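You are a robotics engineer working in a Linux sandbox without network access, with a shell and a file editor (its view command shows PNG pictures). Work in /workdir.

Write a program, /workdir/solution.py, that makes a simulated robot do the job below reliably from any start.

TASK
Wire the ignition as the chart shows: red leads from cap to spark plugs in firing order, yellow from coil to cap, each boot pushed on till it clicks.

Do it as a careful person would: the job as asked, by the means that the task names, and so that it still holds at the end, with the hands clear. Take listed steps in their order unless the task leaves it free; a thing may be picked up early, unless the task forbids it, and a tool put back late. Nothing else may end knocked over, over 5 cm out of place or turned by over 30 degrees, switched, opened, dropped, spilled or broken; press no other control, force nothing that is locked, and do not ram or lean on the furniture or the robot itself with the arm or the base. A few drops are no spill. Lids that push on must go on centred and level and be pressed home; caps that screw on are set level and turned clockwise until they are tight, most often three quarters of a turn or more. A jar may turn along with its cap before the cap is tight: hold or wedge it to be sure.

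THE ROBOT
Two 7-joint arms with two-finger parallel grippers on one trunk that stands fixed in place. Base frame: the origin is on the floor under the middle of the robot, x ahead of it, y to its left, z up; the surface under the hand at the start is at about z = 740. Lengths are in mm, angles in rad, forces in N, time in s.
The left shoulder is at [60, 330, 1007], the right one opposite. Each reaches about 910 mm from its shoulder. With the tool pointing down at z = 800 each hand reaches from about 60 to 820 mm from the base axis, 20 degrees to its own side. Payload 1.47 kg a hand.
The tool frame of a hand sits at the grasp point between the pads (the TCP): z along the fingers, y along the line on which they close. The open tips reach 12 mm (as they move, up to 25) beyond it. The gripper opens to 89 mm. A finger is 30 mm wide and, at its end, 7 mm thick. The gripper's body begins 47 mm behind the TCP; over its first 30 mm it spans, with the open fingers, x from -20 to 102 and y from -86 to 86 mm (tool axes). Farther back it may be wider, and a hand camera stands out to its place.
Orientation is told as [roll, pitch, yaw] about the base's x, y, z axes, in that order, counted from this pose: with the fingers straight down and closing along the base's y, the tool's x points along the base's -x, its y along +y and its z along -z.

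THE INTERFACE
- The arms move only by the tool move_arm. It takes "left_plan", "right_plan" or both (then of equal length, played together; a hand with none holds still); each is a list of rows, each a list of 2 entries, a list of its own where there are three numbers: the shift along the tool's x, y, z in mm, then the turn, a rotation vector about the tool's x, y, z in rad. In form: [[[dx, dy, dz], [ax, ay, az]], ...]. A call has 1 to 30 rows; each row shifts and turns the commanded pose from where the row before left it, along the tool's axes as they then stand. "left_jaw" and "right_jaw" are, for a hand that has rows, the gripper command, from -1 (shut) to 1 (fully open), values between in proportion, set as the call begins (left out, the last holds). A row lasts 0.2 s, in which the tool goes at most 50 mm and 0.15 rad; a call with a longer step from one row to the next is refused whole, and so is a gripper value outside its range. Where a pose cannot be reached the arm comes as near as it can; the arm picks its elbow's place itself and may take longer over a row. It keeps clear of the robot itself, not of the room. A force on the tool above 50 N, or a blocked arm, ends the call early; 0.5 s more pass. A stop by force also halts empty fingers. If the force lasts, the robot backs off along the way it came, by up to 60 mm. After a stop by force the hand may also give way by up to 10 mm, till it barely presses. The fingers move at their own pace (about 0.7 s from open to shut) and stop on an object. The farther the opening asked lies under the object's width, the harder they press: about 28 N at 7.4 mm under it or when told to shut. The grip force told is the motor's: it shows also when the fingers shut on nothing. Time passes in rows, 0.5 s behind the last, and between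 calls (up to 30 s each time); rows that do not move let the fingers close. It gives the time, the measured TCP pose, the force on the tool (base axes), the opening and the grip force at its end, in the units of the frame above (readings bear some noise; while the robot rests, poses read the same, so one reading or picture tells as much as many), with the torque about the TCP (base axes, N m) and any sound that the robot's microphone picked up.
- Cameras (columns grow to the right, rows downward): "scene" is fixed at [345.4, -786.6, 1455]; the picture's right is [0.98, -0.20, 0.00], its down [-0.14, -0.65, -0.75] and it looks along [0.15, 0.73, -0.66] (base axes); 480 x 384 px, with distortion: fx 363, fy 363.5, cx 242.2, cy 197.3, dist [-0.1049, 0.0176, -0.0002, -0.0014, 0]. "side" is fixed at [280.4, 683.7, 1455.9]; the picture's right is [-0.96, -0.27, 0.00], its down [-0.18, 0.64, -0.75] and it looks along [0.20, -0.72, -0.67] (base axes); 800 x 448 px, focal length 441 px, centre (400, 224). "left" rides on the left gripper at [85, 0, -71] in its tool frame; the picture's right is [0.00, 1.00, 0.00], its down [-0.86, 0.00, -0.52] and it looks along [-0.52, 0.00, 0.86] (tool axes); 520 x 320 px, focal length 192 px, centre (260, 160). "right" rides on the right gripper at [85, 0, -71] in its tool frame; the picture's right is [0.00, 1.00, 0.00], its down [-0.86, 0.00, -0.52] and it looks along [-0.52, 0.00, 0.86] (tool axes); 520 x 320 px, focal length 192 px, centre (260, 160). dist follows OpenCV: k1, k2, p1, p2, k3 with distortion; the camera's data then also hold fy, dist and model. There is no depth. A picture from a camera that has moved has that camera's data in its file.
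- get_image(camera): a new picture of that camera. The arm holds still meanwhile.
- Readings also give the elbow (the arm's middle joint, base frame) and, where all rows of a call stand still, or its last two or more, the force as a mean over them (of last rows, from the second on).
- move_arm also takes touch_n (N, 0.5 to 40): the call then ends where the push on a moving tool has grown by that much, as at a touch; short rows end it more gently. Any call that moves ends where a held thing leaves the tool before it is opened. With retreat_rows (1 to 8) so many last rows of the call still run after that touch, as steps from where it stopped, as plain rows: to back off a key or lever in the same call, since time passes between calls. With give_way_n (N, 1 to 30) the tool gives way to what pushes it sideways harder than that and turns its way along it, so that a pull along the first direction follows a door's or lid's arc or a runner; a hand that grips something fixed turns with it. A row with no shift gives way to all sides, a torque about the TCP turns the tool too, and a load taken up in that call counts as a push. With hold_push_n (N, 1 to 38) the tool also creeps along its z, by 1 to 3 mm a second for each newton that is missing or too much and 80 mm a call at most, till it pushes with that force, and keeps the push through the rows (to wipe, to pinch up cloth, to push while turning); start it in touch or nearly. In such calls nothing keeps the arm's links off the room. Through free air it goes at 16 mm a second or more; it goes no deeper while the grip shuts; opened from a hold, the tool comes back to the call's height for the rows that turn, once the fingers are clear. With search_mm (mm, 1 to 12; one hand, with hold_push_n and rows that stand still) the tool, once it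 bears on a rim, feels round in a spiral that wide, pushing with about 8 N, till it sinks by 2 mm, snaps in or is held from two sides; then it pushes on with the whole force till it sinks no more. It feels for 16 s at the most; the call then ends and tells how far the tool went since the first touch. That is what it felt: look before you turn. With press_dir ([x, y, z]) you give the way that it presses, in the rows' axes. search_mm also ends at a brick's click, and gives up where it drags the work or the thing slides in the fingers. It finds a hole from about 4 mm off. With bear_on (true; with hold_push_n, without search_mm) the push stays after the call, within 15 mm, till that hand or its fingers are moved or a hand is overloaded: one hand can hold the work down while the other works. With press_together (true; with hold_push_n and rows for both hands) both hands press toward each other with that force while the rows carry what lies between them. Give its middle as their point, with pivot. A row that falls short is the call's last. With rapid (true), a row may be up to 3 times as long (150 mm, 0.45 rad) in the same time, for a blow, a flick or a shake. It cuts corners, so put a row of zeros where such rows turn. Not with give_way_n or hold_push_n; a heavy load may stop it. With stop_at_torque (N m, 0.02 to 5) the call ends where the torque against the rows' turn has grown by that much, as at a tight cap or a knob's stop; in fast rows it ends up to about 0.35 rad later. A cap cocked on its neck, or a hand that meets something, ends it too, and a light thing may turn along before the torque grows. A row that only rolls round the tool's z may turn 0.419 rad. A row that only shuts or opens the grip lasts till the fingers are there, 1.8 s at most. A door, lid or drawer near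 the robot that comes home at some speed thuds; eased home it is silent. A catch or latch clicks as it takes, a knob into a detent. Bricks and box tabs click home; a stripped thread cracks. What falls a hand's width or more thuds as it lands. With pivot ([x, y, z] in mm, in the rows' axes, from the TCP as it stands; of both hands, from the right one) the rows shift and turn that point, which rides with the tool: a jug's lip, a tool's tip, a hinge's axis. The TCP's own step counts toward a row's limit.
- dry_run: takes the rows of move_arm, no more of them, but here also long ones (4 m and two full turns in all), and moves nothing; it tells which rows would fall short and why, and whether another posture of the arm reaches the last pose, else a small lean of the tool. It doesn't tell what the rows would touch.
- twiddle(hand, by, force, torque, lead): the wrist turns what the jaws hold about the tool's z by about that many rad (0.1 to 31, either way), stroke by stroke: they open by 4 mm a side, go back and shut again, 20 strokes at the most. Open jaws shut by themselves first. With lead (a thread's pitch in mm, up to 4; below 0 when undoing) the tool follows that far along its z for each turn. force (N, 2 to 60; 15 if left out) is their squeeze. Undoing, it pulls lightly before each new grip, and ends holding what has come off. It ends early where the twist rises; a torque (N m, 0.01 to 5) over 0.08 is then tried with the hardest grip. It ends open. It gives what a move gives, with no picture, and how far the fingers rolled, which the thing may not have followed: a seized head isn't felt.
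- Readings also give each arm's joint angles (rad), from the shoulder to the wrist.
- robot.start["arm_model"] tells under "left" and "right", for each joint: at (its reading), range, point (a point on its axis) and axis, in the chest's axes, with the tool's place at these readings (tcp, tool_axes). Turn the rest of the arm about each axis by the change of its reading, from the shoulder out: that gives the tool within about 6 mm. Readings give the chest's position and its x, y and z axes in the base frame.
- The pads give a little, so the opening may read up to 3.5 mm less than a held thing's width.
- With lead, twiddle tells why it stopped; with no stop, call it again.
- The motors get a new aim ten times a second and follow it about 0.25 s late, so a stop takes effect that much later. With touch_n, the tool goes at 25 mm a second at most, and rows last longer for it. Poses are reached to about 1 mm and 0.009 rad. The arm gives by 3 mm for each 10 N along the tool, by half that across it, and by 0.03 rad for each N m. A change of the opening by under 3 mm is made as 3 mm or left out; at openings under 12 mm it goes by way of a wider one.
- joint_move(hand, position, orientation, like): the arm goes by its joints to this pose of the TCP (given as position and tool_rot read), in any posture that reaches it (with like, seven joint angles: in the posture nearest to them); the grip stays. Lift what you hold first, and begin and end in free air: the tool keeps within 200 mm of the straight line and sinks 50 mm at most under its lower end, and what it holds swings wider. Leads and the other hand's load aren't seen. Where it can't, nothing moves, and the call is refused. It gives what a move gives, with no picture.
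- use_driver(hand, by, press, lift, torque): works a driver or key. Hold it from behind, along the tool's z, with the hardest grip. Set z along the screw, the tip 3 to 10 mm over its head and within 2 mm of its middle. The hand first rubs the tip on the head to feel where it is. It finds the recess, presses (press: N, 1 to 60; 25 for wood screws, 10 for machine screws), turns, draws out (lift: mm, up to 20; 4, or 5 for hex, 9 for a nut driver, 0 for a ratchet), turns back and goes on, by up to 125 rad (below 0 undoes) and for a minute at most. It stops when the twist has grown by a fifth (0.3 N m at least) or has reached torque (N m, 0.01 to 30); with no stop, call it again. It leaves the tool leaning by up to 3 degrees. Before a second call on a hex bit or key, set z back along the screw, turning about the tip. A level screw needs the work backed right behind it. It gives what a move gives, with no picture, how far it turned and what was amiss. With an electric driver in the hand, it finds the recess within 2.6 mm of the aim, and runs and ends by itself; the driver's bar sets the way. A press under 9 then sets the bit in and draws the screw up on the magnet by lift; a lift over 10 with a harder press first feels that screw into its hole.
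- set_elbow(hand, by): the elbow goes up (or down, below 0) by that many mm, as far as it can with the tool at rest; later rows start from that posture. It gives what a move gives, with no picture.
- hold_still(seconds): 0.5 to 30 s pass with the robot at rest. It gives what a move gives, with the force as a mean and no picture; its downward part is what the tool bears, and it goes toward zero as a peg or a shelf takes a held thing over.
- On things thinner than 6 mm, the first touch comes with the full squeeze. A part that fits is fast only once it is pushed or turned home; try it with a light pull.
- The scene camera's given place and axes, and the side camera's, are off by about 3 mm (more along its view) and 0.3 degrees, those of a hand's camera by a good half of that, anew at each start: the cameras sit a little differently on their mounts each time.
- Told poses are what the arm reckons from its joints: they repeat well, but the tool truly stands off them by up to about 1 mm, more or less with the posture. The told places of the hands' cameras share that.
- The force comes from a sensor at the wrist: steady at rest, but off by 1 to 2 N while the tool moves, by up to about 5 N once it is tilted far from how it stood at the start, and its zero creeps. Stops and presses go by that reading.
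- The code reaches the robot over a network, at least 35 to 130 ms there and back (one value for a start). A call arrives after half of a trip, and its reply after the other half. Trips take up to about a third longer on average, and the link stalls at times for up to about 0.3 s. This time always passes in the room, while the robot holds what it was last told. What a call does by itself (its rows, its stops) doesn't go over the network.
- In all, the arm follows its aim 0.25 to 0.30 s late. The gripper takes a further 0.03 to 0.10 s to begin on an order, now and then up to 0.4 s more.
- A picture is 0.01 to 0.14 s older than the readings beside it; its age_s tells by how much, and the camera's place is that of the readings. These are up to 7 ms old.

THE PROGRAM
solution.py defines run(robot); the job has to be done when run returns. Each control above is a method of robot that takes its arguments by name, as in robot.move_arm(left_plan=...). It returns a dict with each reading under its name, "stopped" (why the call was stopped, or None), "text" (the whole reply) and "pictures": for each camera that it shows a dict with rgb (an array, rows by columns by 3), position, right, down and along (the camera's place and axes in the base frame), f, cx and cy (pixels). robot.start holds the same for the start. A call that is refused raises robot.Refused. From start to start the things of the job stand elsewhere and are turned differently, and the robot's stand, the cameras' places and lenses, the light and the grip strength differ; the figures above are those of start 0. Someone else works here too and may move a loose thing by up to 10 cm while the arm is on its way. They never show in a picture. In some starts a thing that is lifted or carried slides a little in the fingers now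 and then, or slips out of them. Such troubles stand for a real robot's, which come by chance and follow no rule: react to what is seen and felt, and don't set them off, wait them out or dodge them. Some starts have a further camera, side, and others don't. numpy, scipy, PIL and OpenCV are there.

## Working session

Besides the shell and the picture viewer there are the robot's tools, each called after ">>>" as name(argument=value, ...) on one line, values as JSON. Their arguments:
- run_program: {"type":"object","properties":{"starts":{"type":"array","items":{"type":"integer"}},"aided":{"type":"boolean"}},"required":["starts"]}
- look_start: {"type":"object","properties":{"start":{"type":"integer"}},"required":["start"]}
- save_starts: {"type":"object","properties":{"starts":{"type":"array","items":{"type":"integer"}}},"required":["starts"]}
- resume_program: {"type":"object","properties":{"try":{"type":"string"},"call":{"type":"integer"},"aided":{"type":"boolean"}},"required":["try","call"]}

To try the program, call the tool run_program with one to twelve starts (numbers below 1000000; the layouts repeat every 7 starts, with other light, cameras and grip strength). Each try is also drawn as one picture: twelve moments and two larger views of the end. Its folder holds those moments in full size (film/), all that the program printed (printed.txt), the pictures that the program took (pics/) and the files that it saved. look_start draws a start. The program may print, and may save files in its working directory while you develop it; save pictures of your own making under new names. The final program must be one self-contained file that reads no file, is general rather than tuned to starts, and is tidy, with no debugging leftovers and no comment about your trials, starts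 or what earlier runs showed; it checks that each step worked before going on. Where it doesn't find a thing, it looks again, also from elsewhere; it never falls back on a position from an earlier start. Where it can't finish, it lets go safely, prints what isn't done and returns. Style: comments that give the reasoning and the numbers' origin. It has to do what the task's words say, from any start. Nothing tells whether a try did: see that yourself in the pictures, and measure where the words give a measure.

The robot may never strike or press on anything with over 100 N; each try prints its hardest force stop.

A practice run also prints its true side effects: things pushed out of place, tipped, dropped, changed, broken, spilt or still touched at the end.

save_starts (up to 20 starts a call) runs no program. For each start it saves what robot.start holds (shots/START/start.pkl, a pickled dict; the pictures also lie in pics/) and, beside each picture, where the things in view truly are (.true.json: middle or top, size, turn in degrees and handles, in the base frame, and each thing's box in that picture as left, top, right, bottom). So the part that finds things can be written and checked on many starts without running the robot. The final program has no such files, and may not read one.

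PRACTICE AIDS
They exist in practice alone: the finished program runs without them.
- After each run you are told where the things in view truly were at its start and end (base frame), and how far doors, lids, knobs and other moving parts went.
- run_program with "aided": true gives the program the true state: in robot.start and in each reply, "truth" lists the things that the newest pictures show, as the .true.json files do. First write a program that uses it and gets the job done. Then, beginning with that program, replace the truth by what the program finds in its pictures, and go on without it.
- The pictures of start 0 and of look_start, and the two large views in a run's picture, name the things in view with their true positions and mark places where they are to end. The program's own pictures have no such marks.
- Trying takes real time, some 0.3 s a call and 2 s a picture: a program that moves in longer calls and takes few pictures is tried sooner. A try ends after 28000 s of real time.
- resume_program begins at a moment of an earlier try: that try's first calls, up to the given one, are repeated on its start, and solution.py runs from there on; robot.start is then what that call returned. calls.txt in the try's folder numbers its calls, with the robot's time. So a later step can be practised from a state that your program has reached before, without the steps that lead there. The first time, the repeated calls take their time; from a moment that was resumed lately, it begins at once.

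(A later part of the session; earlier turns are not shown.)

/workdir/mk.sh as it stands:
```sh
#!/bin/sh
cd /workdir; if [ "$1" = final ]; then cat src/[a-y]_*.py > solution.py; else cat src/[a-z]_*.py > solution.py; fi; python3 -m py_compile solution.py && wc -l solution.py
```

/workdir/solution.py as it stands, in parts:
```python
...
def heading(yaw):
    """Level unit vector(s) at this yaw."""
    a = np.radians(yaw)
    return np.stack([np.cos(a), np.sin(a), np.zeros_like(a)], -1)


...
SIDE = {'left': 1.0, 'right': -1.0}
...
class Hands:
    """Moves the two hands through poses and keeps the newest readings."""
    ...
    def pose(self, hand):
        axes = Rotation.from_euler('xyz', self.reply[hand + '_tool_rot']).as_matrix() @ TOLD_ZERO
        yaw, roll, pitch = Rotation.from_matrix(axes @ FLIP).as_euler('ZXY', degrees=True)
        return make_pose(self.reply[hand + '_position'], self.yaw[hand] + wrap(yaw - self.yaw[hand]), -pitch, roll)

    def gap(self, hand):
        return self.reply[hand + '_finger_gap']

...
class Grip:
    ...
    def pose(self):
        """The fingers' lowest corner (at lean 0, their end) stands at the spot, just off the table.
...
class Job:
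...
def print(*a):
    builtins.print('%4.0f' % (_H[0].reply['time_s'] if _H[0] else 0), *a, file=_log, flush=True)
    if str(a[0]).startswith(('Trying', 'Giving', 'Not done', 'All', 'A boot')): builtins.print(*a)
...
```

```bash
cd /workdir && mkdir -p old/v7 && cp src/*.py old/v7/ && ./mk.sh final && awk 'length>120{print FILENAME": "FNR": "length}' solution.py; python3 -m pyflakes solution.py 2>&1 | head; grep -n -i -E "trial|start [0-9]|earlier run|debug|truth|open\(" solution.py; python3 - <<'P'
import re,ast
s=open('/workdir/solution.py').read()
t=ast.parse(s)
names=set()
for n in ast.walk(t):
    if isinstance(n,(ast.FunctionDef,ast.ClassDef)): names.add(n.name)
    if isinstance(n,ast.Name) and isinstance(n.ctx,ast.Store): names.add(n.id)
    if isinstance(n,ast.Attribute) and isinstance(n.ctx,ast.Store): names.add(n.attr)
    if isinstance(n,ast.alias): names.add(n.name.split('.')[-1])
print([n for n in sorted(names) if len(re.findall(r'\b'+n+r'\b',s))<2])
P
timeout 500 python3 bed.py 0 10 2>&1 | tail -14
```

```text
1619 solution.py
python3.13: No module named pyflakes
['numpy']
drag/lift/rake/back 2/4/0/0 5/4/0/0 5/3/0/0 6/3/1/0 6/4/0/0 3/3/0/0 6/3/0/0 10/6/0/0 5/4/0/0 7/5/0/0
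[]
```

>>> run_program(starts=[50,51,52,53,54,55,56])

```text
start 50: the program ran to its end; ended at 843 s after 479 calls; force stops 0; side effects: none; picture: runs/037_start50/film.png
truly, at the start (base frame, mm): red plug lead middle [321.0, 43.0, 745.0]; short boot middle [320.0, 303.0, 750.0], turned 180.0 degrees; long boot middle [322.0, -226.0, 749.0], turned 0.0 degrees; red plug lead middle [388.0, -134.0, 745.0]; short boot middle [379.0, 126.0, 750.0], turned -178.0 degrees; long boot middle [397.0, -403.0, 749.0], turned 2.0 degrees; red plug lead middle [547.0, 92.0, 745.0]; short boot middle [527.0, 352.0, 750.0], turned -178.0 degrees; long boot middle [560.0, -176.0, 749.0], turned -3.0 degrees; red plug lead middle [542.0, 34.0, 747.0]; short boot middle [629.0, 278.0, 750.0], turned 157.0 degrees; long boot middle [486.0, -229.0, 749.0], turned -8.0 degrees; yellow coil lead middle [522.0, 15.0, 748.0]; short boot middle [502.0, 199.0, 750.0], turned -174.0 degrees; short boot middle [539.0, -169.0, 750.0], turned -1.0 degrees
truly, at the end (base frame, mm): red plug lead middle [434.0, -12.0, 796.0]; short boot middle [569.0, 41.0, 859.0], turned -93.0 degrees; long boot middle [558.0, -90.0, 802.0], turned -91.0 degrees; red plug lead middle [437.0, -93.0, 785.0]; short boot middle [570.0, -11.0, 838.0], turned 91.0 degrees; long boot middle [559.0, -202.0, 801.0], turned -97.0 degrees; red plug lead middle [443.0, -124.0, 769.0]; short boot middle [569.0, 10.0, 789.0], turned 94.0 degrees; long boot middle [560.0, -258.0, 802.0], turned 92.0 degrees; red plug lead middle [436.0, -33.0, 773.0]; short boot middle [570.0, 60.0, 809.0], turned 80.0 degrees; long boot middle [558.0, -146.0, 802.0], turned -95.0 degrees; yellow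 coil lead middle [464.0, 88.0, 805.0]; short boot middle [564.0, 155.0, 801.0], turned -77.0 degrees; short boot middle [556.0, 26.0, 823.0], turned -98.0 degrees; black pulley middle [455.0, 845.0, 753.0], turned -90.0 degrees
Trying again: the boot did not go on the cap's middle tower

start 51: the program ran to its end; ended at 672 s after 371 calls; force stops 0; side effects: none; picture: runs/037_start51/film.png
truly, at the start (base frame, mm): red plug lead middle [330.0, 72.0, 745.0]; short boot middle [339.0, 332.0, 750.0], turned 178.0 degrees; long boot middle [321.0, -197.0, 749.0], turned -2.0 degrees; red plug lead middle [364.0, -95.0, 745.0]; short boot middle [364.0, 165.0, 750.0], turned 180.0 degrees; long boot middle [364.0, -364.0, 749.0], turned 0.0 degrees; red plug lead middle [413.0, 31.0, 745.0]; short boot middle [386.0, 289.0, 750.0], turned -174.0 degrees; long boot middle [441.0, -237.0, 749.0], turned 6.0 degrees; red plug lead middle [537.0, -104.0, 747.0]; short boot middle [451.0, 139.0, 750.0], turned -141.0 degrees; long boot middle [557.0, -368.0, 749.0], turned -5.0 degrees; yellow coil lead middle [531.0, 82.0, 745.0]; short boot middle [575.0, 262.0, 750.0], turned 168.0 degrees; short boot middle [473.0, -93.0, 750.0], turned -21.0 degrees
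truly, at the end (base frame, mm): red plug lead middle [433.0, -16.0, 797.0]; short boot middle [570.0, 41.0, 859.0], turned 79.0 degrees; long boot middle [558.0, -90.0, 802.0], turned -92.0 degrees; red plug lead middle [436.0, -93.0, 787.0]; short boot middle [570.0, -10.0, 838.0], turned -77.0 degrees; long boot middle [559.0, -202.0, 802.0], turned -91.0 degrees; red plug lead middle [435.0, -40.0, 773.0]; short boot middle [570.0, 60.0, 809.0], turned 68.0 degrees; long boot middle [558.0, -146.0, 801.0], turned -100.0 degrees; red plug lead middle [443.0, -128.0, 774.0]; short boot middle [570.0, 11.0, 789.0], turned -85.0 degrees; long boot middle [559.0, -258.0, 802.0], turned 89.0 degrees; yellow coil lead middle [465.0, 89.0, 807.0]; short boot middle [558.0, 26.0, 823.0], turned 75.0 degrees; short boot middle [563.0, 155.0, 802.0], turned 90.0 degrees; black pulley middle [455.0, 845.0, 753.0], turned -90.0 degrees
Trying again: stopped in row 5 (right hand): the held thing left the tool; the commanded pose is now the measured one

start 52: the program ran to its end; ended at 647 s after 389 calls; force stops 0; side effects: ig lead0 b on the floor; picture: runs/037_start52/film.png
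truly, at the start (base frame, mm): red plug lead middle [319.0, 9.0, 745.0]; short boot middle [317.0, 269.0, 750.0], turned -180.0 degrees; long boot middle [321.0, -260.0, 749.0], turned 0.0 degrees; red plug lead middle [375.0, -92.0, 745.0]; short boot middle [384.0, 168.0, 750.0], turned 178.0 degrees; long boot middle [367.0, -360.0, 749.0], turned -2.0 degrees; red plug lead middle [562.0, -98.0, 745.0]; short boot middle [571.0, 162.0, 750.0], turned 178.0 degrees; long boot middle [552.0, -367.0, 749.0], turned -4.0 degrees; red plug lead middle [461.0, -13.0, 745.0]; short boot middle [463.0, 247.0, 750.0], turned 180.0 degrees; long boot middle [461.0, -282.0, 749.0], turned 0.0 degrees; yellow coil lead middle [529.0, -76.0, 745.0]; short boot middle [516.0, 109.0, 750.0], turned 7.0 degrees; short boot middle [537.0, -261.0, 750.0], turned 4.0 degrees
truly, at the end (base frame, mm): red plug lead middle [225.0, 179.0, 31.0]; short boot middle [180.0, -75.0, 55.0], turned 167.0 degrees; long boot middle [265.0, 443.0, 9.0], turned -6.0 degrees; red plug lead middle [435.0, -93.0, 788.0]; short boot middle [570.0, -10.0, 838.0], turned -74.0 degrees; long boot middle [559.0, -202.0, 801.0], turned -93.0 degrees; red plug lead middle [442.0, -122.0, 767.0]; short boot middle [570.0, 11.0, 788.0], turned 70.0 degrees; long boot middle [559.0, -258.0, 802.0], turned -91.0 degrees; red plug lead middle [436.0, -32.0, 773.0]; short boot middle [570.0, 60.0, 809.0], turned -76.0 degrees; long boot middle [558.0, -146.0, 802.0], turned -92.0 degrees; yellow coil lead middle [534.0, 439.0, 746.0]; short boot middle [353.0, 477.0, 750.0], turned -82.0 degrees; short boot middle [715.0, 399.0, 751.0], turned 53.0 degrees; black pulley middle [455.0, 845.0, 753.0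], turned -90.0 degrees
Trying again: stopped in row 3 (right hand): the held thing left the tool; the commanded pose is now the measured one
Trying again: stopped in row 7 (right hand): the held thing left the tool; the commanded pose is now the measured one
Trying again: stopped in row 1 (right hand): the held thing left the tool; the commanded pose is now the measured one
Trying again: the boot did not go on the cap tower for plug 1
Trying again: the lead for the cap tower for plug 1 is not to be seen
Trying again: the lead for the cap tower for plug 1 is not to be seen
Trying again: the lead for the cap tower for plug 1 is not to be seen
Trying again: the lead for the cap tower for plug 1 is not to be seen
Trying again: the lead for the cap tower for plug 1 is not to be seen
Trying again: the lead for the cap tower for plug 1 is not to be seen
Giving up: the lead for the cap tower for plug 1 is not to be seen
Not done: no boot on the cap tower for plug 1
Not done: no boot on the plug 1
Not done: no boot on the coil
Not done: no boot on the cap's middle tower

start 53: the program ran to its end; ended at 784 s after 408 calls; force stops 0; side effects: none; picture: runs/037_start53/film.png
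truly, at the start (base frame, mm): red plug lead middle [341.0, 123.0, 745.0]; short boot middle [344.0, 383.0, 750.0], turned 179.0 degrees; long boot middle [337.0, -146.0, 749.0], turned -1.0 degrees; red plug lead middle [415.0, -154.0, 745.0]; short boot middle [405.0, 106.0, 750.0], turned -178.0 degrees; long boot middle [427.0, -422.0, 749.0], turned 2.0 degrees; red plug lead middle [462.0, 20.0, 747.0]; short boot middle [406.0, 273.0, 749.0], turned 7.0 degrees; long boot middle [556.0, -231.0, 750.0], turned -140.0 degrees; red plug lead middle [532.0, 44.0, 748.0]; short boot middle [575.0, 300.0, 750.0], turned 177.0 degrees; long boot middle [456.0, -213.0, 749.0], turned -20.0 degrees; yellow coil lead middle [536.0, 60.0, 745.0]; short boot middle [466.0, 231.0, 750.0], turned -154.0 degrees; short boot middle [580.0, -119.0, 750.0], turned 9.0 degrees
truly, at the end (base frame, mm): red plug lead middle [436.0, -11.0, 799.0]; short boot middle [570.0, 40.0, 859.0], turned 88.0 degrees; long boot middle [558.0, -90.0, 802.0], turned 90.0 degrees; red plug lead middle [436.0, -93.0, 784.0]; short boot middle [569.0, -11.0, 837.0], turned 57.0 degrees; long boot middle [558.0, -202.0, 802.0], turned -93.0 degrees; red plug lead middle [436.0, -41.0, 773.0]; short boot middle [570.0, 60.0, 809.0], turned 68.0 degrees; long boot middle [558.0, -146.0, 802.0], turned -95.0 degrees; red plug lead middle [443.0, -116.0, 768.0]; short boot middle [570.0, 11.0, 788.0], turned 88.0 degrees; long boot middle [558.0, -258.0, 802.0], turned 97.0 degrees; yellow coil lead middle [466.0, 89.0, 805.0]; short boot middle [564.0, 155.0, 802.0], turned -73.0 degrees; short boot middle [558.0, 25.0, 823.0], turned -106.0 degrees; black pulley middle [455.0, 845.0, 753.0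], turned -90.0 degrees

start 54: the program ran to its end; ended at 652 s after 365 calls; force stops 0; side effects: none; picture: runs/037_start54/film.png
truly, at the start (base frame, mm): red plug lead middle [323.0, -75.0, 745.0]; short boot middle [320.0, 185.0, 750.0], turned -180.0 degrees; long boot middle [327.0, -344.0, 749.0], turned 1.0 degrees; red plug lead middle [367.0, -98.0, 745.0]; short boot middle [372.0, 162.0, 750.0], turned 179.0 degrees; long boot middle [363.0, -367.0, 749.0], turned -1.0 degrees; red plug lead middle [428.0, -84.0, 745.0]; short boot middle [416.0, 175.0, 750.0], turned -175.0 degrees; long boot middle [434.0, -353.0, 749.0], turned 1.0 degrees; red plug lead middle [541.0, -117.0, 745.0]; short boot middle [449.0, 125.0, 749.0], turned -153.0 degrees; long boot middle [595.0, -379.0, 749.0], turned 6.0 degrees; yellow coil lead middle [551.0, 119.0, 745.0]; short boot middle [498.0, 296.0, 750.0], turned -161.0 degrees; short boot middle [595.0, -60.0, 750.0], turned 13.0 degrees
truly, at the end (base frame, mm): red plug lead middle [433.0, -16.0, 797.0]; short boot middle [570.0, 40.0, 859.0], turned 87.0 degrees; long boot middle [559.0, -90.0, 802.0], turned -93.0 degrees; red plug lead middle [436.0, -94.0, 786.0]; short boot middle [570.0, -11.0, 838.0], turned -83.0 degrees; long boot middle [558.0, -202.0, 802.0], turned -92.0 degrees; red plug lead middle [435.0, -41.0, 774.0]; short boot middle [570.0, 60.0, 809.0], turned -76.0 degrees; long boot middle [558.0, -146.0, 802.0], turned -92.0 degrees; red plug lead middle [442.0, -110.0, 769.0]; short boot middle [570.0, 11.0, 788.0], turned -89.0 degrees; long boot middle [559.0, -258.0, 802.0], turned -91.0 degrees; yellow coil lead middle [465.0, 89.0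, 807.0]; short boot middle [564.0, 155.0, 802.0], turned -90.0 degrees; short boot middle [556.0, 25.0, 823.0], turned -103.0 degrees; black pulley middle [455.0, 845.0, 753.0], turned -90.0 degrees

start 55: the program ran to its end; ended at 642 s after 373 calls; force stops 0; side effects: none; picture: runs/037_start55/film.png
truly, at the start (base frame, mm): red plug lead middle [347.0, 41.0, 745.0]; short boot middle [373.0, 300.0, 750.0], turned 174.0 degrees; long boot middle [321.0, -227.0, 749.0], turned -6.0 degrees; red plug lead middle [397.0, -94.0, 745.0]; short boot middle [395.0, 166.0, 750.0], turned -179.0 degrees; long boot middle [401.0, -363.0, 749.0], turned 1.0 degrees; red plug lead middle [422.0, 29.0, 745.0]; short boot middle [423.0, 289.0, 750.0], turned 180.0 degrees; long boot middle [422.0, -240.0, 749.0], turned 0.0 degrees; red plug lead middle [537.0, -144.0, 745.0]; short boot middle [552.0, 116.0, 750.0], turned 177.0 degrees; long boot middle [523.0, -412.0, 749.0], turned -3.0 degrees; yellow coil lead middle [598.0, 142.0, 745.0]; short boot middle [569.0, 325.0, 750.0], turned 9.0 degrees; short boot middle [626.0, -41.0, 750.0], turned -171.0 degrees
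truly, at the end (base frame, mm): red plug lead middle [433.0, -12.0, 795.0]; short boot middle [569.0, 41.0, 858.0], turned 67.0 degrees; long boot middle [558.0, -90.0, 802.0], turned -95.0 degrees; red plug lead middle [437.0, -93.0, 785.0]; short boot middle [570.0, -11.0, 838.0], turned 80.0 degrees; long boot middle [559.0, -202.0, 802.0], turned -96.0 degrees; red plug lead middle [435.0, -40.0, 773.0]; short boot middle [570.0, 60.0, 809.0], turned 71.0 degrees; long boot middle [559.0, -146.0, 802.0], turned -95.0 degrees; red plug lead middle [444.0, -116.0, 768.0]; short boot middle [570.0, 11.0, 788.0], turned 88.0 degrees; long boot middle [560.0, -258.0, 802.0], turned 93.0 degrees; yellow coil lead middle [466.0, 88.0, 806.0]; short boot middle [564.0, 155.0, 802.0], turned -96.0 degrees; short boot middle [558.0, 25.0, 824.0], turned -88.0 degrees; black pulley middle [455.0, 845.0, 753.0], turned -90.0 degrees

start 56: the program ran to its end; ended at 682 s after 367 calls; force stops 0; side effects: none; picture: runs/037_start56/film.png
truly, at the start (base frame, mm): red plug lead middle [321.0, 55.0, 745.0]; short boot middle [326.0, 315.0, 750.0], turned 179.0 degrees; long boot middle [315.0, -214.0, 749.0], turned -1.0 degrees; red plug lead middle [376.0, -128.0, 745.0]; short boot middle [380.0, 132.0, 750.0], turned 179.0 degrees; long boot middle [372.0, -397.0, 749.0], turned -1.0 degrees; red plug lead middle [530.0, 44.0, 745.0]; short boot middle [528.0, 304.0, 750.0], turned 179.0 degrees; long boot middle [529.0, -225.0, 749.0], turned 0.0 degrees; red plug lead middle [489.0, -101.0, 745.0]; short boot middle [549.0, 151.0, 750.0], turned -29.0 degrees; long boot middle [432.0, -364.0, 749.0], turned 168.0 degrees; yellow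 coil lead middle [579.0, 119.0, 745.0]; short boot middle [613.0, 301.0, 750.0], turned -10.0 degrees; short boot middle [546.0, -63.0, 750.0], turned 167.0 degrees
truly, at the end (base frame, mm): red plug lead middle [434.0, -16.0, 796.0]; short boot middle [570.0, 40.0, 859.0], turned 82.0 degrees; long boot middle [560.0, -90.0, 802.0], turned -94.0 degrees; red plug lead middle [437.0, -92.0, 785.0]; short boot middle [570.0, -11.0, 837.0], turned -8.0 degrees; long boot middle [559.0, -202.0, 802.0], turned -92.0 degrees; red plug lead middle [443.0, -122.0, 768.0]; short boot middle [570.0, 11.0, 789.0], turned 90.0 degrees; long boot middle [559.0, -258.0, 801.0], turned 98.0 degrees; red plug lead middle [436.0, -33.0, 773.0]; short boot middle [570.0, 60.0, 809.0], turned 69.0 degrees; long boot middle [558.0, -146.0, 802.0], turned -91.0 degrees; yellow coil lead middle [465.0, 90.0, 808.0]; short boot middle [564.0, 155.0, 803.0], turned -99.0 degrees; short boot middle [558.0, 25.0, 823.0], turned -97.0 degrees; black pulley middle [455.0, 845.0, 753.0], turned -90.0 degrees
```

View /workdir/runs/037_start52/film.png

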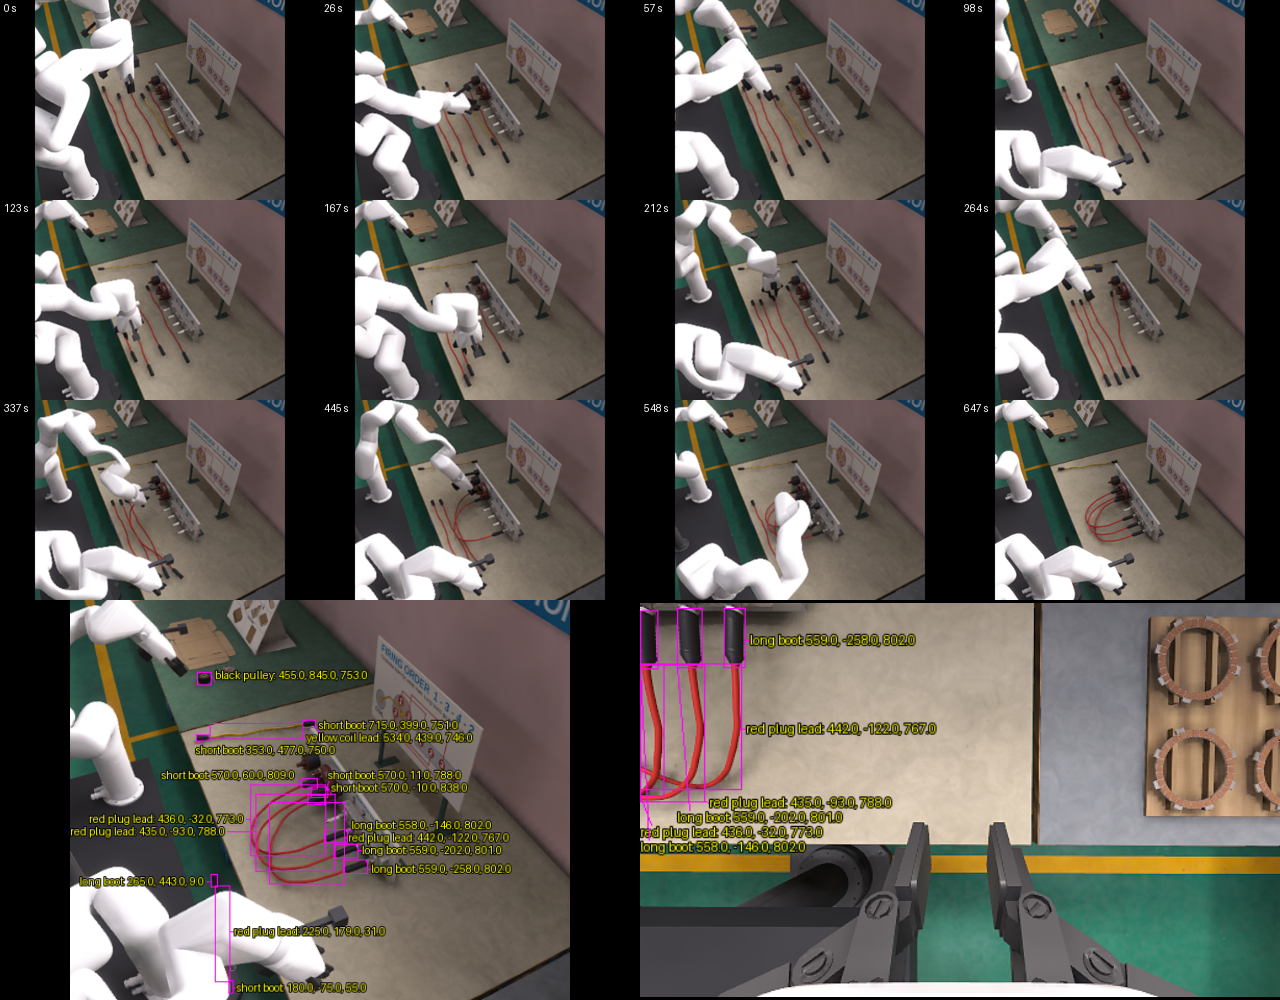

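```bash
cd /workdir && ls runs/037_start52 runs/037_start52/film | head -40; ls runs/037_start52/pics | tail -40 | tr '\n' ' '; sed -n '280,389p' runs/037_start52/calls.txt | cut -c1-200
```

```text
runs/037_start52:
calls.txt
film
film.png
pics
printed.txt
solution.py

runs/037_start52/film:
00_0s.png
01_26s.png
02_57s.png
03_98s.png
04_123s.png
05_167s.png
06_212s.png
07_264s.png
08_337s.png
09_445s.png
10_548s.png
11_647s.png
329_left.json 329_left.png 330_right.json 330_right.png 334_right.json 334_right.png 354_left.json 354_left.png 355_right.json 355_right.png 360_left.json 360_left.png 413_left.json 413_left.png 414_right.json 414_right.png 416_left.json 416_left.png 417_right.json 417_right.png 419_left.json 419_left.png 420_right.json 420_right.png 422_left.json 422_left.png 423_right.json 423_right.png 425_left.json 425_left.png 426_right.json 426_right.png 429_left.json 429_left.png 430_right.json 430_right.png 432_left.json 432_left.png 433_right.json 433_right.png 280 513.6 s move_arm
281 514.5 s move_arm
282 515.3 s move_arm
283 516.1 s move_arm
284 517.1 s move_arm
285 518.1 s move_arm
286 519.9 s move_arm
287 523.1 s move_arm
288 523.2 s get_image
289 523.2 s get_image
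290 527.0 s joint_move
291 530.0 s move_arm
292 530.8 s move_arm
293 530.8 s get_image
294 532.7 s move_arm
295 534.3 s move_arm
296 535.3 s move_arm
297 536.5 s move_arm
298 539.9 s move_arm
299 541.7 s move_arm
300 543.1 s move_arm
301 545.6 s move_arm
302 546.4 s move_arm
303 547.2 s move_arm
304 548.0 s move_arm
305 548.9 s move_arm
306 549.6 s move_arm
307 550.5 s move_arm
308 551.5 s move_arm
309 552.5 s move_arm
310 554.4 s move_arm
311 557.6 s move_arm
312 557.7 s get_image
313 557.8 s get_image
314 560.9 s joint_move
315 562.7 s joint_move
316 566.0 s move_arm
317 566.8 s move_arm
318 566.8 s get_image
319 568.7 s move_arm
320 570.3 s move_arm
321 571.3 s move_arm
322 572.5 s move_arm
323 576.1 s move_arm
324 576.9 s move_arm
325 578.1 s move_arm
326 579.6 s move_arm
327 580.6 s move_arm
328 581.4 s move_arm
329 582.7 s move_arm
330 583.5 s move_arm
331 584.3 s move_arm
332 585.9 s move_arm
333 586.9 s move_arm
334 587.7 s move_arm
335 589.1 s move_arm
336 590.2 s move_arm
337 591.1 s move_arm
338 592.5 s move_arm
339 593.5 s move_arm
340 594.4 s move_arm
341 596.4 s move_arm
342 597.2 s move_arm
343 598.0 s move_arm
344 598.9 s move_arm
345 599.7 s move_arm
346 600.5 s move_arm
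347 601.3 s move_arm
348 602.1 s move_arm
349 602.9 s move_arm
350 603.7 s move_arm
351 604.9 s move_arm
352 606.5 s move_arm
353 607.3 s move_arm
354 609.2 s move_arm
355 610.0 s move_arm
356 610.9 s move_arm
357 611.6 s move_arm
358 612.5 s move_arm
359 613.3 s move_arm
360 614.3 s move_arm
361 615.7 s move_arm
362 617.4 s move_arm
363 618.2 s move_arm
364 622.3 s move_arm
365 623.6 s move_arm
366 625.5 s move_arm
367 627.1 s move_arm
368 630.1 s move_arm
369 630.2 s get_image
370 630.3 s get_image
371 632.3 s move_arm
372 632.4 s get_image
373 632.5 s get_image
374 634.4 s move_arm
375 634.5 s get_image
376 634.6 s get_image
377 636.3 s move_arm
378 636.4 s get_image
379 636.5 s get_image
380 638.4 s move_arm
381 638.5 s get_image
382 638.5 s get_image
383 640.6 s move_arm
384 640.6 s get_image
385 640.8 s get_image
386 642.7 s move_arm
387 642.8 s get_image
388 642.9 s get_image
389 646.6 s move_arm
```

```bash
cd /workdir && cp solution.py old/v7/solution_final.py && cat > exp22.py <<'P'

_push = Job.push_on
def push_on(self, hand, grip, socket):
    _mv = Hands.move
    def mv(s, h, *poses, **o):
        ok = _mv(s, h, *poses, **o)
        if o.get('step') == 5.0 and socket.name in WATCH:
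            r = s.robot.get_image(camera=h)
            T = [t for t in r.get('truth') or [] if 'boot' in t['name']]; p = s.pose(h)
            if T:
                t = min(T, key=lambda t: np.linalg.norm(t['centre'] - p[:3])); d = t['centre'] - p[:3]
                print('      held', np.array([d @ heading(p[3]), d @ heading(p[3] + 90), d[2]]), 'tilt', t['tilt'], 'gap', s.gap(h), 'to tip', np.array(t['centre']) - socket.tip)
        return ok
    Hands.move = mv
    try: return _push(self, hand, grip, socket)
    finally: Hands.move = _mv
Job.push_on = push_on
WATCH = ('cap tower for plug 1', "cap's middle tower")
P
cat src/[a-z]_*.py exp22.py > solution.py && python3 -m py_compile solution.py && echo ok
```

```text
ok
```

>>> run_program(starts=[52,50], aided=true)

```text
start 52: the program ran to its end; ended at 708 s after 398 calls; force stops 0; side effects: none; picture: runs/038_start52/film.png
truly, at the start (base frame, mm): red plug lead middle [319.0, 9.0, 745.0]; short boot middle [317.0, 269.0, 750.0], turned -180.0 degrees; long boot middle [321.0, -260.0, 749.0], turned 0.0 degrees; red plug lead middle [375.0, -92.0, 745.0]; short boot middle [384.0, 168.0, 750.0], turned 178.0 degrees; long boot middle [367.0, -360.0, 749.0], turned -2.0 degrees; red plug lead middle [562.0, -98.0, 745.0]; short boot middle [571.0, 162.0, 750.0], turned 178.0 degrees; long boot middle [552.0, -367.0, 749.0], turned -4.0 degrees; red plug lead middle [461.0, -13.0, 745.0]; short boot middle [463.0, 247.0, 750.0], turned 180.0 degrees; long boot middle [461.0, -282.0, 749.0], turned 0.0 degrees; yellow coil lead middle [529.0, -76.0, 745.0]; short boot middle [516.0, 109.0, 750.0], turned 7.0 degrees; short boot middle [537.0, -261.0, 750.0], turned 4.0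 degrees
truly, at the end (base frame, mm): red plug lead middle [432.0, -13.0, 799.0]; short boot middle [569.0, 41.0, 859.0], turned 49.0 degrees; long boot middle [559.0, -90.0, 802.0], turned -92.0 degrees; red plug lead middle [437.0, -91.0, 785.0]; short boot middle [570.0, -11.0, 838.0], turned 83.0 degrees; long boot middle [558.0, -202.0, 801.0], turned -97.0 degrees; red plug lead middle [443.0, -122.0, 767.0]; short boot middle [570.0, 11.0, 788.0], turned 75.0 degrees; long boot middle [560.0, -258.0, 802.0], turned -90.0 degrees; red plug lead middle [436.0, -33.0, 773.0]; short boot middle [570.0, 60.0, 809.0], turned -79.0 degrees; long boot middle [559.0, -146.0, 802.0], turned -92.0 degrees; yellow coil lead middle [466.0, 94.0, 816.0]; short boot middle [563.0, 155.0, 802.0], turned 85.0 degrees; short boot middle [558.0, 25.0, 824.0], turned 88.0 degrees; black pulley middle [455.0, 845.0, 753.0], turned -90.0 degrees
Trying again: stopped in row 3 (right hand): the held thing left the tool; the commanded pose is now the measured one

start 50: the program ran to its end; ended at 829 s after 458 calls; force stops 0; side effects: none; picture: runs/038_start50/film.png
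truly, at the start (base frame, mm): red plug lead middle [321.0, 43.0, 745.0]; short boot middle [320.0, 303.0, 750.0], turned 180.0 degrees; long boot middle [322.0, -226.0, 749.0], turned 0.0 degrees; red plug lead middle [388.0, -134.0, 745.0]; short boot middle [379.0, 126.0, 750.0], turned -178.0 degrees; long boot middle [397.0, -403.0, 749.0], turned 2.0 degrees; red plug lead middle [547.0, 92.0, 745.0]; short boot middle [527.0, 352.0, 750.0], turned -178.0 degrees; long boot middle [560.0, -176.0, 749.0], turned -3.0 degrees; red plug lead middle [542.0, 34.0, 747.0]; short boot middle [629.0, 278.0, 750.0], turned 157.0 degrees; long boot middle [486.0, -229.0, 749.0], turned -8.0 degrees; yellow coil lead middle [522.0, 15.0, 748.0]; short boot middle [502.0, 199.0, 750.0], turned -174.0 degrees; short boot middle [539.0, -169.0, 750.0], turned -1.0 degrees
truly, at the end (base frame, mm): red plug lead middle [434.0, -18.0, 795.0]; short boot middle [570.0, 40.0, 859.0], turned 80.0 degrees; long boot middle [560.0, -90.0, 801.0], turned -98.0 degrees; red plug lead middle [437.0, -94.0, 785.0]; short boot middle [570.0, -11.0, 838.0], turned 88.0 degrees; long boot middle [560.0, -202.0, 802.0], turned -95.0 degrees; red plug lead middle [442.0, -125.0, 767.0]; short boot middle [570.0, 10.0, 788.0], turned 82.0 degrees; long boot middle [558.0, -258.0, 802.0], turned 89.0 degrees; red plug lead middle [436.0, -34.0, 774.0]; short boot middle [570.0, 60.0, 809.0], turned -78.0 degrees; long boot middle [558.0, -146.0, 802.0], turned -90.0 degrees; yellow coil lead middle [465.0, 88.0, 806.0]; short boot middle [564.0, 155.0, 802.0], turned -87.0 degrees; short boot middle [556.0, 25.0, 823.0], turned -104.0 degrees; black pulley middle [455.0, 845.0, 753.0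], turned -90.0 degrees
Trying again: stopped in row 3 (right hand): the held thing left the tool; the commanded pose is now the measured one
Trying again: a finger landed on something
Trying again: stopped in row 5 (right hand): the held thing left the tool; the commanded pose is now the measured one
```

```bash
cd /workdir && cat runs/037_start50/calls.txt | sed -n '395,479p' | awk '{printf "%s:%s%s ", $1,$2,($4=="move_arm"?"":"["$4"]")}'; echo; cat > exp23.py <<'P'

def run(robot):
    H = Hands(robot); H.yaw = {'left': 0., 'right': 0.}
    np.set_printoptions(precision=1, suppress=True)
    for cam in ('left', 'right', 'scene'):
        r = robot.get_image(camera=cam)
        for hand in SIDE:
            p = H.pose(hand)
            if H.gap(hand) > 22: continue
            T = [t for t in r.get('truth') or [] if 'boot' in t['name']]
            if not T: continue
            t = min(T, key=lambda t: np.linalg.norm(t['centre'] - p[:3])); d = t['centre'] - p[:3]
            print(cam, hand, p, 'gap', H.gap(hand), H.reply[hand + '_wrist_force'], 'held', np.array([d @ heading(p[3]), d @ heading(p[3] + 90), d[2]]), t)
P
cat src/[a-y]_*.py exp23.py > solution.py; python3 -m py_compile solution.py
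```

```text
395:705.7 396:706.5 397:708.3 398:709.1 399:709.9 400:710.6 401:711.4 402:712.2 403:713.1 404:714.3 405:716.1 406:717.6 407:722.0 408:723.6 409:724.6 410:726.1 411:729.3 412:729.3[get_image] 413:729.4[get_image] 414:731.3[joint_move] 415:734.1 416:735.0 417:738.8 418:739.8 419:740.5 420:741.3 421:742.1 422:742.8 423:743.6 424:745.0 425:748.3 426:756.9 427:765.4 428:768.8 429:772.2 430:773.9 431:777.2 432:778.9 433:779.8 434:781.5 435:784.7 436:784.7[get_image] 437:784.8[get_image] 438:787.1[joint_move] 439:791.0 440:792.5 441:792.5[get_image] 442:794.3 443:795.9 444:796.9 445:797.6 446:797.7[get_image] 447:799.5 448:801.0 449:802.0 450:803.2 451:806.9 452:808.7 453:809.7 454:811.6 455:812.4 456:813.2 457:814.0 458:814.8 459:815.5 460:816.9 461:818.7 462:821.2 463:823.8 464:825.6 465:826.4 466:828.2 467:829.0 468:829.9 469:830.6 470:831.4 471:832.1 472:832.9 473:833.7 474:834.7 475:836.6 476:839.8 477:839.8[get_image] 478:839.8[get_image] 479:843.0 
```

>>> resume_program(try="037_start52", call=326, aided=true)

```text
start 52: the program ran to its end; ended at 580 s after 3 calls; force stops 0; side effects: ig lead0 a is still touched; picture: runs/039_start52/film.png
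truly, at the start (base frame, mm): red plug lead middle [319.0, 9.0, 745.0]; short boot middle [317.0, 269.0, 750.0], turned -180.0 degrees; long boot middle [321.0, -260.0, 749.0], turned 0.0 degrees; red plug lead middle [375.0, -92.0, 745.0]; short boot middle [384.0, 168.0, 750.0], turned 178.0 degrees; long boot middle [367.0, -360.0, 749.0], turned -2.0 degrees; red plug lead middle [562.0, -98.0, 745.0]; short boot middle [571.0, 162.0, 750.0], turned 178.0 degrees; long boot middle [552.0, -367.0, 749.0], turned -4.0 degrees; red plug lead middle [461.0, -13.0, 745.0]; short boot middle [463.0, 247.0, 750.0], turned 180.0 degrees; long boot middle [461.0, -282.0, 749.0], turned 0.0 degrees; yellow coil lead middle [529.0, -76.0, 745.0]; short boot middle [516.0, 109.0, 750.0], turned 7.0 degrees; short boot middle [537.0, -261.0, 750.0], turned 4.0 degrees
truly, at the end (base frame, mm): red plug lead middle [395.0, -112.0, 775.0]; short boot middle [551.0, 40.0, 861.0], turned -33.0 degrees; long boot middle [320.0, -359.0, 749.0], turned 174.0 degrees; red plug lead middle [437.0, -92.0, 783.0]; short boot middle [570.0, -10.0, 838.0], turned -74.0 degrees; long boot middle [559.0, -202.0, 801.0], turned -94.0 degrees; red plug lead middle [442.0, -122.0, 767.0]; short boot middle [570.0, 11.0, 788.0], turned 70.0 degrees; long boot middle [559.0, -258.0, 802.0], turned -91.0 degrees; red plug lead middle [436.0, -32.0, 773.0]; short boot middle [570.0, 60.0, 809.0], turned -76.0 degrees; long boot middle [558.0, -146.0, 802.0], turned -92.0 degrees; yellow coil lead middle [534.0, 439.0, 746.0]; short boot middle [353.0, 477.0, 750.0], turned -82.0 degrees; short boot middle [715.0, 399.0, 751.0], turned 53.0 degrees; friction plate middle [406.0, -879.0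, 757.0], turned -68.0 degrees
left left [534.9  40.4 881.    0.4  30.   -0.1] gap 18.4 [-1.4, 1.2, 2.9] held [ 16.1  -0.5 -20. ] {'name': 'short boot', 'centre': [551.0, 40.0, 861.0], 'size': [19.0, 19.0, 44.0], 'yaw': -33.0, 'tilt': 118, 'foot_top_z': [840.0, 882.0]}
right left [534.9  40.4 881.    0.4  30.   -0.1] gap 18.4 [-1.4, 1.2, 2.9] held [ 16.1  -0.5 -20. ] {'name': 'short boot', 'centre': [551.0, 40.0, 861.0], 'size': [19.0, 19.0, 44.0], 'yaw': -33.0, 'tilt': 118, 'foot_top_z': [840.0, 882.0]}
scene left [534.9  40.4 881.    0.4  30.   -0.1] gap 18.4 [-1.4, 1.2, 2.9] held [ 16.1  -0.5 -20. ] {'name': 'short boot', 'centre': [551.0, 40.0, 861.0], 'size': [19.0, 19.0, 44.0], 'yaw': -33.0, 'tilt': 118, 'foot_top_z': [840.0, 882.0]}
```

```bash
cd /workdir && cat runs/037_start50/calls.txt | sed -n '325,395p' | awk '{printf "%s:%s%s ", $1,$2,($4=="move_arm"?"":"["$4"]")}'; ls runs/037_start50/pics | tail -30 | tr '\n' ' '
```

```text
325:581.9 326:582.9 327:584.8 328:587.9 329:588.0[get_image] 330:588.0[get_image] 331:594.2 332:595.4 333:595.4[get_image] 334:597.2 335:598.8 336:599.7 337:601.5 338:609.9 339:618.3 340:622.7 341:625.9 342:628.9 343:631.0 344:634.8 345:636.4 346:637.4 347:638.7 348:642.5 349:642.5[get_image] 350:642.6[get_image] 351:645.9[joint_move] 352:649.9 353:651.5 354:651.5[get_image] 355:653.3 356:654.9 357:655.9 358:657.4 359:657.5[get_image] 360:659.2 361:660.8 362:661.8 363:663.0 364:666.7 365:668.5 366:669.5 367:671.5 368:672.3 369:673.0 370:673.8 371:674.6 372:675.4 373:676.6 374:678.4 375:681.8 376:684.5 377:686.3 378:687.0 379:688.5 380:689.2 381:690.0 382:691.4 383:692.2 384:693.0 385:694.6 386:695.6 387:696.4 388:697.8 389:698.8 390:699.8 391:701.5 392:702.4 393:703.4 394:704.8 395:705.7 374_left.json 374_left.png 375_right.json 375_right.png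 378_left.json 378_left.png 395_left.json 395_left.png 396_right.json 396_right.png 401_left.json 401_left.png 406_right.json 406_right.png 461_left.json 461_left.png 462_right.json 462_right.png 486_left.json 486_left.png 487_right.json 487_right.png 491_left.json 491_left.png 496_right.json 496_right.png 528_left.json 528_left.png 529_right.json 529_right.png 
```

```bash
cd /workdir && ls runs/039_start52/pics; python3 - <<'P'
import cv2,glob,numpy as np
f=sorted(glob.glob('runs/039_start52/pics/*left.png'))[-1]
a=cv2.imread(f)
b=cv2.imread(sorted(glob.glob('runs/037_start52/pics/360_left.png'))[-1])
a=cv2.resize(a[60:260,130:390],None,fx=2.6,fy=2.6,interpolation=cv2.INTER_CUBIC)
b=cv2.resize(b[20:220,130:390],None,fx=2.6,fy=2.6,interpolation=cv2.INTER_CUBIC)
cv2.imwrite('v/a.png',np.hstack([a,b]))
P
```

```text
371_left.json
371_left.png
372_right.json
372_right.png
373_scene.json
373_scene.png
```

View /workdir/v/a.png

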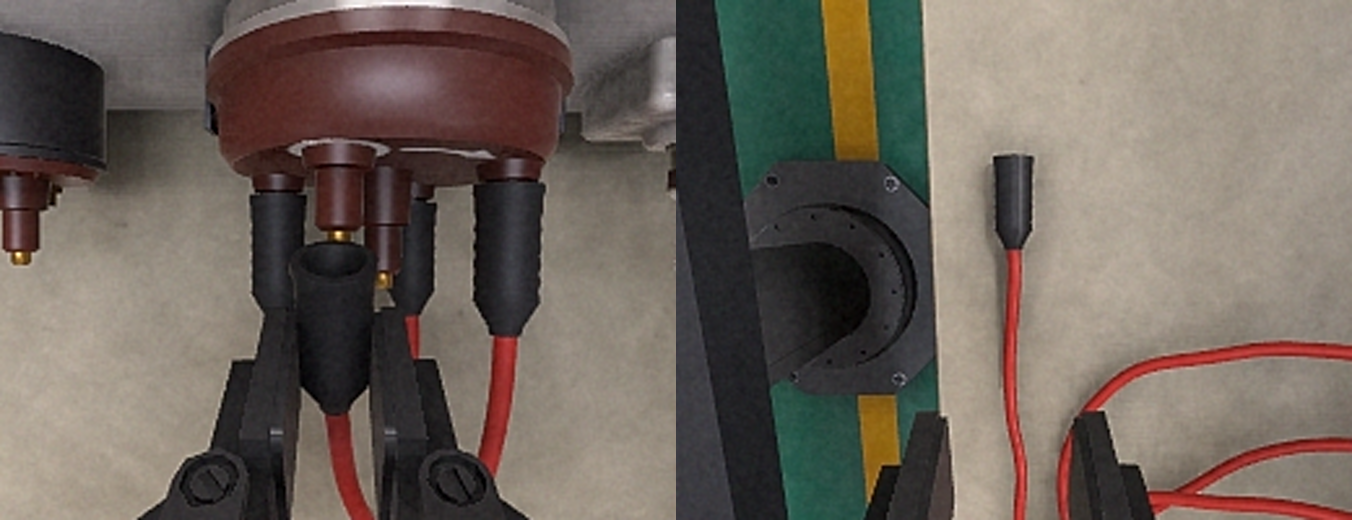

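>>> resume_program(try="037_start52", call=325, aided=true)

```text
start 52: the program ran to its end; ended at 578 s after 3 calls; force stops 0; side effects: ig lead0 a is still touched; picture: runs/040_start52/film.png
truly, at the start (base frame, mm): red plug lead middle [319.0, 9.0, 745.0]; short boot middle [317.0, 269.0, 750.0], turned -180.0 degrees; long boot middle [321.0, -260.0, 749.0], turned 0.0 degrees; red plug lead middle [375.0, -92.0, 745.0]; short boot middle [384.0, 168.0, 750.0], turned 178.0 degrees; long boot middle [367.0, -360.0, 749.0], turned -2.0 degrees; red plug lead middle [562.0, -98.0, 745.0]; short boot middle [571.0, 162.0, 750.0], turned 178.0 degrees; long boot middle [552.0, -367.0, 749.0], turned -4.0 degrees; red plug lead middle [461.0, -13.0, 745.0]; short boot middle [463.0, 247.0, 750.0], turned 180.0 degrees; long boot middle [461.0, -282.0, 749.0], turned 0.0 degrees; yellow coil lead middle [529.0, -76.0, 745.0]; short boot middle [516.0, 109.0, 750.0], turned 7.0 degrees; short boot middle [537.0, -261.0, 750.0], turned 4.0 degrees
truly, at the end (base frame, mm): red plug lead middle [389.0, -115.0, 773.0]; short boot middle [541.0, 41.0, 859.0], turned -33.0 degrees; long boot middle [321.0, -363.0, 749.0], turned 175.0 degrees; red plug lead middle [437.0, -92.0, 783.0]; short boot middle [570.0, -10.0, 838.0], turned -74.0 degrees; long boot middle [559.0, -202.0, 801.0], turned -94.0 degrees; red plug lead middle [442.0, -122.0, 767.0]; short boot middle [570.0, 11.0, 788.0], turned 70.0 degrees; long boot middle [559.0, -258.0, 802.0], turned -91.0 degrees; red plug lead middle [436.0, -32.0, 773.0]; short boot middle [570.0, 60.0, 809.0], turned -76.0 degrees; long boot middle [558.0, -146.0, 802.0],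 turned -92.0 degrees; yellow coil lead middle [534.0, 439.0, 746.0]; short boot middle [353.0, 477.0, 750.0], turned -82.0 degrees; short boot middle [715.0, 399.0, 751.0], turned 53.0 degrees; friction plate middle [406.0, -879.0, 757.0], turned -68.0 degrees
left left [525.   41.1 878.5   0.4  29.8  -0.1] gap 16.3 [-0.2, 0.5, 0.2] held [ 16.   -0.2 -19.5] {'name': 'short boot', 'centre': [541.0, 41.0, 859.0], 'size': [19.0, 19.0, 44.0], 'yaw': -33.0, 'tilt': 118, 'foot_top_z': [838.0, 880.0]}
right left [525.   41.1 878.5   0.4  29.8  -0.1] gap 16.3 [-0.2, 0.5, 0.2] held [ 16.   -0.2 -19.5] {'name': 'short boot', 'centre': [541.0, 41.0, 859.0], 'size': [19.0, 19.0, 44.0], 'yaw': -33.0, 'tilt': 118, 'foot_top_z': [838.0, 880.0]}
scene left [525.   41.1 878.5   0.4  29.8  -0.1] gap 16.3 [-0.2, 0.5, 0.2] held [ 16.   -0.2 -19.5] {'name': 'short boot', 'centre': [541.0, 41.0, 859.0], 'size': [19.0, 19.0, 44.0], 'yaw': -33.0, 'tilt': 118, 'foot_top_z': [838.0, 880.0]}
```

>>> resume_program(try="037_start52", call=322, aided=true)

```text
start 52: the program ran to its end; ended at 573 s after 3 calls; force stops 0; side effects: ig lead0 a is still touched; picture: runs/041_start52/film.png
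truly, at the start (base frame, mm): red plug lead middle [319.0, 9.0, 745.0]; short boot middle [317.0, 269.0, 750.0], turned -180.0 degrees; long boot middle [321.0, -260.0, 749.0], turned 0.0 degrees; red plug lead middle [375.0, -92.0, 745.0]; short boot middle [384.0, 168.0, 750.0], turned 178.0 degrees; long boot middle [367.0, -360.0, 749.0], turned -2.0 degrees; red plug lead middle [562.0, -98.0, 745.0]; short boot middle [571.0, 162.0, 750.0], turned 178.0 degrees; long boot middle [552.0, -367.0, 749.0], turned -4.0 degrees; red plug lead middle [461.0, -13.0, 745.0]; short boot middle [463.0, 247.0, 750.0], turned 180.0 degrees; long boot middle [461.0, -282.0, 749.0], turned 0.0 degrees; yellow coil lead middle [529.0, -76.0, 745.0]; short boot middle [516.0, 109.0, 750.0], turned 7.0 degrees; short boot middle [537.0, -261.0, 750.0], turned 4.0 degrees
truly, at the end (base frame, mm): red plug lead middle [332.0, -131.0, 754.0]; short boot middle [331.0, 127.0, 780.0], turned -2.0 degrees; long boot middle [332.0, -400.0, 749.0], turned -180.0 degrees; red plug lead middle [435.0, -93.0, 787.0]; short boot middle [570.0, -10.0, 838.0], turned -74.0 degrees; long boot middle [559.0, -202.0, 801.0], turned -94.0 degrees; red plug lead middle [442.0, -122.0, 767.0]; short boot middle [570.0, 11.0, 788.0], turned 70.0 degrees; long boot middle [559.0, -258.0, 802.0], turned -91.0 degrees; red plug lead middle [435.0, -32.0, 774.0]; short boot middle [570.0, 60.0, 809.0], turned -76.0 degrees; long boot middle [558.0, -146.0, 802.0], turned -92.0 degrees; yellow coil lead middle [534.0, 439.0, 746.0]; short boot middle [353.0, 477.0, 750.0], turned -82.0 degrees; short boot middle [715.0, 399.0, 751.0], turned 53.0 degrees; friction plate middle [406.0, -879.0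, 757.0], turned -68.0 degrees
left left [330.7 111.5 800.6  88.6  29.8   0. ] gap 13.3 [0.4, -0.3, -0.7] held [ 15.5   0.1 -20.6] {'name': 'short boot', 'centre': [331.0, 127.0, 780.0], 'size': [19.0, 19.0, 44.0], 'yaw': -2.0, 'tilt': 90, 'foot_top_z': [768.0, 791.0]}
right left [330.7 111.5 800.6  88.6  29.8   0. ] gap 13.3 [0.4, -0.3, -0.7] held [ 15.5   0.1 -20.6] {'name': 'short boot', 'centre': [331.0, 127.0, 780.0], 'size': [19.0, 19.0, 44.0], 'yaw': -2.0, 'tilt': 90, 'foot_top_z': [768.0, 791.0]}
scene left [330.7 111.5 800.6  88.6  29.8   0. ] gap 13.3 [0.4, -0.3, -0.7] held [ 15.5   0.1 -20.6] {'name': 'short boot', 'centre': [331.0, 127.0, 780.0], 'size': [19.0, 19.0, 44.0], 'yaw': -2.0, 'tilt': 90, 'foot_top_z': [768.0, 791.0]}
```

>>> resume_program(try="037_start50", call=378, aided=true)

```text
start 50: the program ran to its end; ended at 687 s after 3 calls; force stops 0; side effects: ig lead coil b is still touched; ig lead0 is still touched; picture: runs/042_start50/film.png
truly, at the start (base frame, mm): red plug lead middle [321.0, 43.0, 745.0]; short boot middle [320.0, 303.0, 750.0], turned 180.0 degrees; long boot middle [322.0, -226.0, 749.0], turned 0.0 degrees; red plug lead middle [388.0, -134.0, 745.0]; short boot middle [379.0, 126.0, 750.0], turned -178.0 degrees; long boot middle [397.0, -403.0, 749.0], turned 2.0 degrees; red plug lead middle [547.0, 92.0, 745.0]; short boot middle [527.0, 352.0, 750.0], turned -178.0 degrees; long boot middle [560.0, -176.0, 749.0], turned -3.0 degrees; red plug lead middle [542.0, 34.0, 747.0]; short boot middle [629.0, 278.0, 750.0], turned 157.0 degrees; long boot middle [486.0, -229.0, 749.0], turned -8.0 degrees; yellow coil lead middle [522.0, 15.0, 748.0]; short boot middle [502.0, 199.0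, 750.0], turned -174.0 degrees; short boot middle [539.0, -169.0, 750.0], turned -1.0 degrees
truly, at the end (base frame, mm): red plug lead middle [436.0, -14.0, 789.0]; short boot middle [570.0, 40.0, 858.0], turned -64.0 degrees; long boot middle [558.0, -90.0, 802.0], turned -91.0 degrees; red plug lead middle [438.0, -90.0, 785.0]; short boot middle [570.0, -10.0, 838.0], turned 93.0 degrees; long boot middle [559.0, -202.0, 801.0], turned -98.0 degrees; red plug lead middle [443.0, -124.0, 769.0]; short boot middle [569.0, 10.0, 789.0], turned 95.0 degrees; long boot middle [560.0, -258.0, 802.0], turned 92.0 degrees; red plug lead middle [437.0, -32.0, 773.0]; short boot middle [570.0, 60.0, 809.0], turned 81.0 degrees; long boot middle [558.0, -146.0, 802.0], turned -95.0 degrees; yellow coil lead middle [455.0, 95.0, 790.0]; short boot middle [564.0, 155.0, 801.0], turned -73.0 degrees; short boot middle [530.0, 25.0, 822.0], turned -155.0 degrees; black pulley middle [455.0, 845.0, 753.0], turned -90.0 degrees
left right [511.1  16.  842.2   0.6  15.   22.7] gap 18.5 [0.2, 0.8, -1.2] held [ 19.    8.8 -20.2] {'name': 'short boot', 'centre': [530.0, 25.0, 822.0], 'size': [19.0, 19.0, 44.0], 'yaw': -155.0, 'tilt': 121, 'foot_top_z': [800.0, 844.0]}
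right right [511.1  16.  842.2   0.6  15.   22.7] gap 18.5 [0.2, 0.8, -1.2] held [ 19.    8.8 -20.2] {'name': 'short boot', 'centre': [530.0, 25.0, 822.0], 'size': [19.0, 19.0, 44.0], 'yaw': -155.0, 'tilt': 121, 'foot_top_z': [800.0, 844.0]}
scene right [511.1  16.  842.2   0.6  15.   22.7] gap 18.5 [0.2, 0.8, -1.2] held [ 19.    8.8 -20.2] {'name': 'short boot', 'centre': [530.0, 25.0, 822.0], 'size': [19.0, 19.0, 44.0], 'yaw': -155.0, 'tilt': 121, 'foot_top_z': [800.0, 844.0]}
```

```bash
cd /workdir && cat > exp24.py <<'P'

def run(robot):
    H = Hands(robot); H.yaw = {'left': 0., 'right': 0.}
    np.set_printoptions(precision=1, suppress=True)
    r = robot.get_image(camera='scene'); robot.get_image(camera='left')
    try: robot.get_image(camera='side')
    except Exception: pass
    print(H.pose('left'), H.gap('left'), H.reply['left_wrist_force'])
P
cat src/[a-y]_*.py exp24.py > solution.py; python3 -m py_compile solution.py
```

```text
(no output)
```

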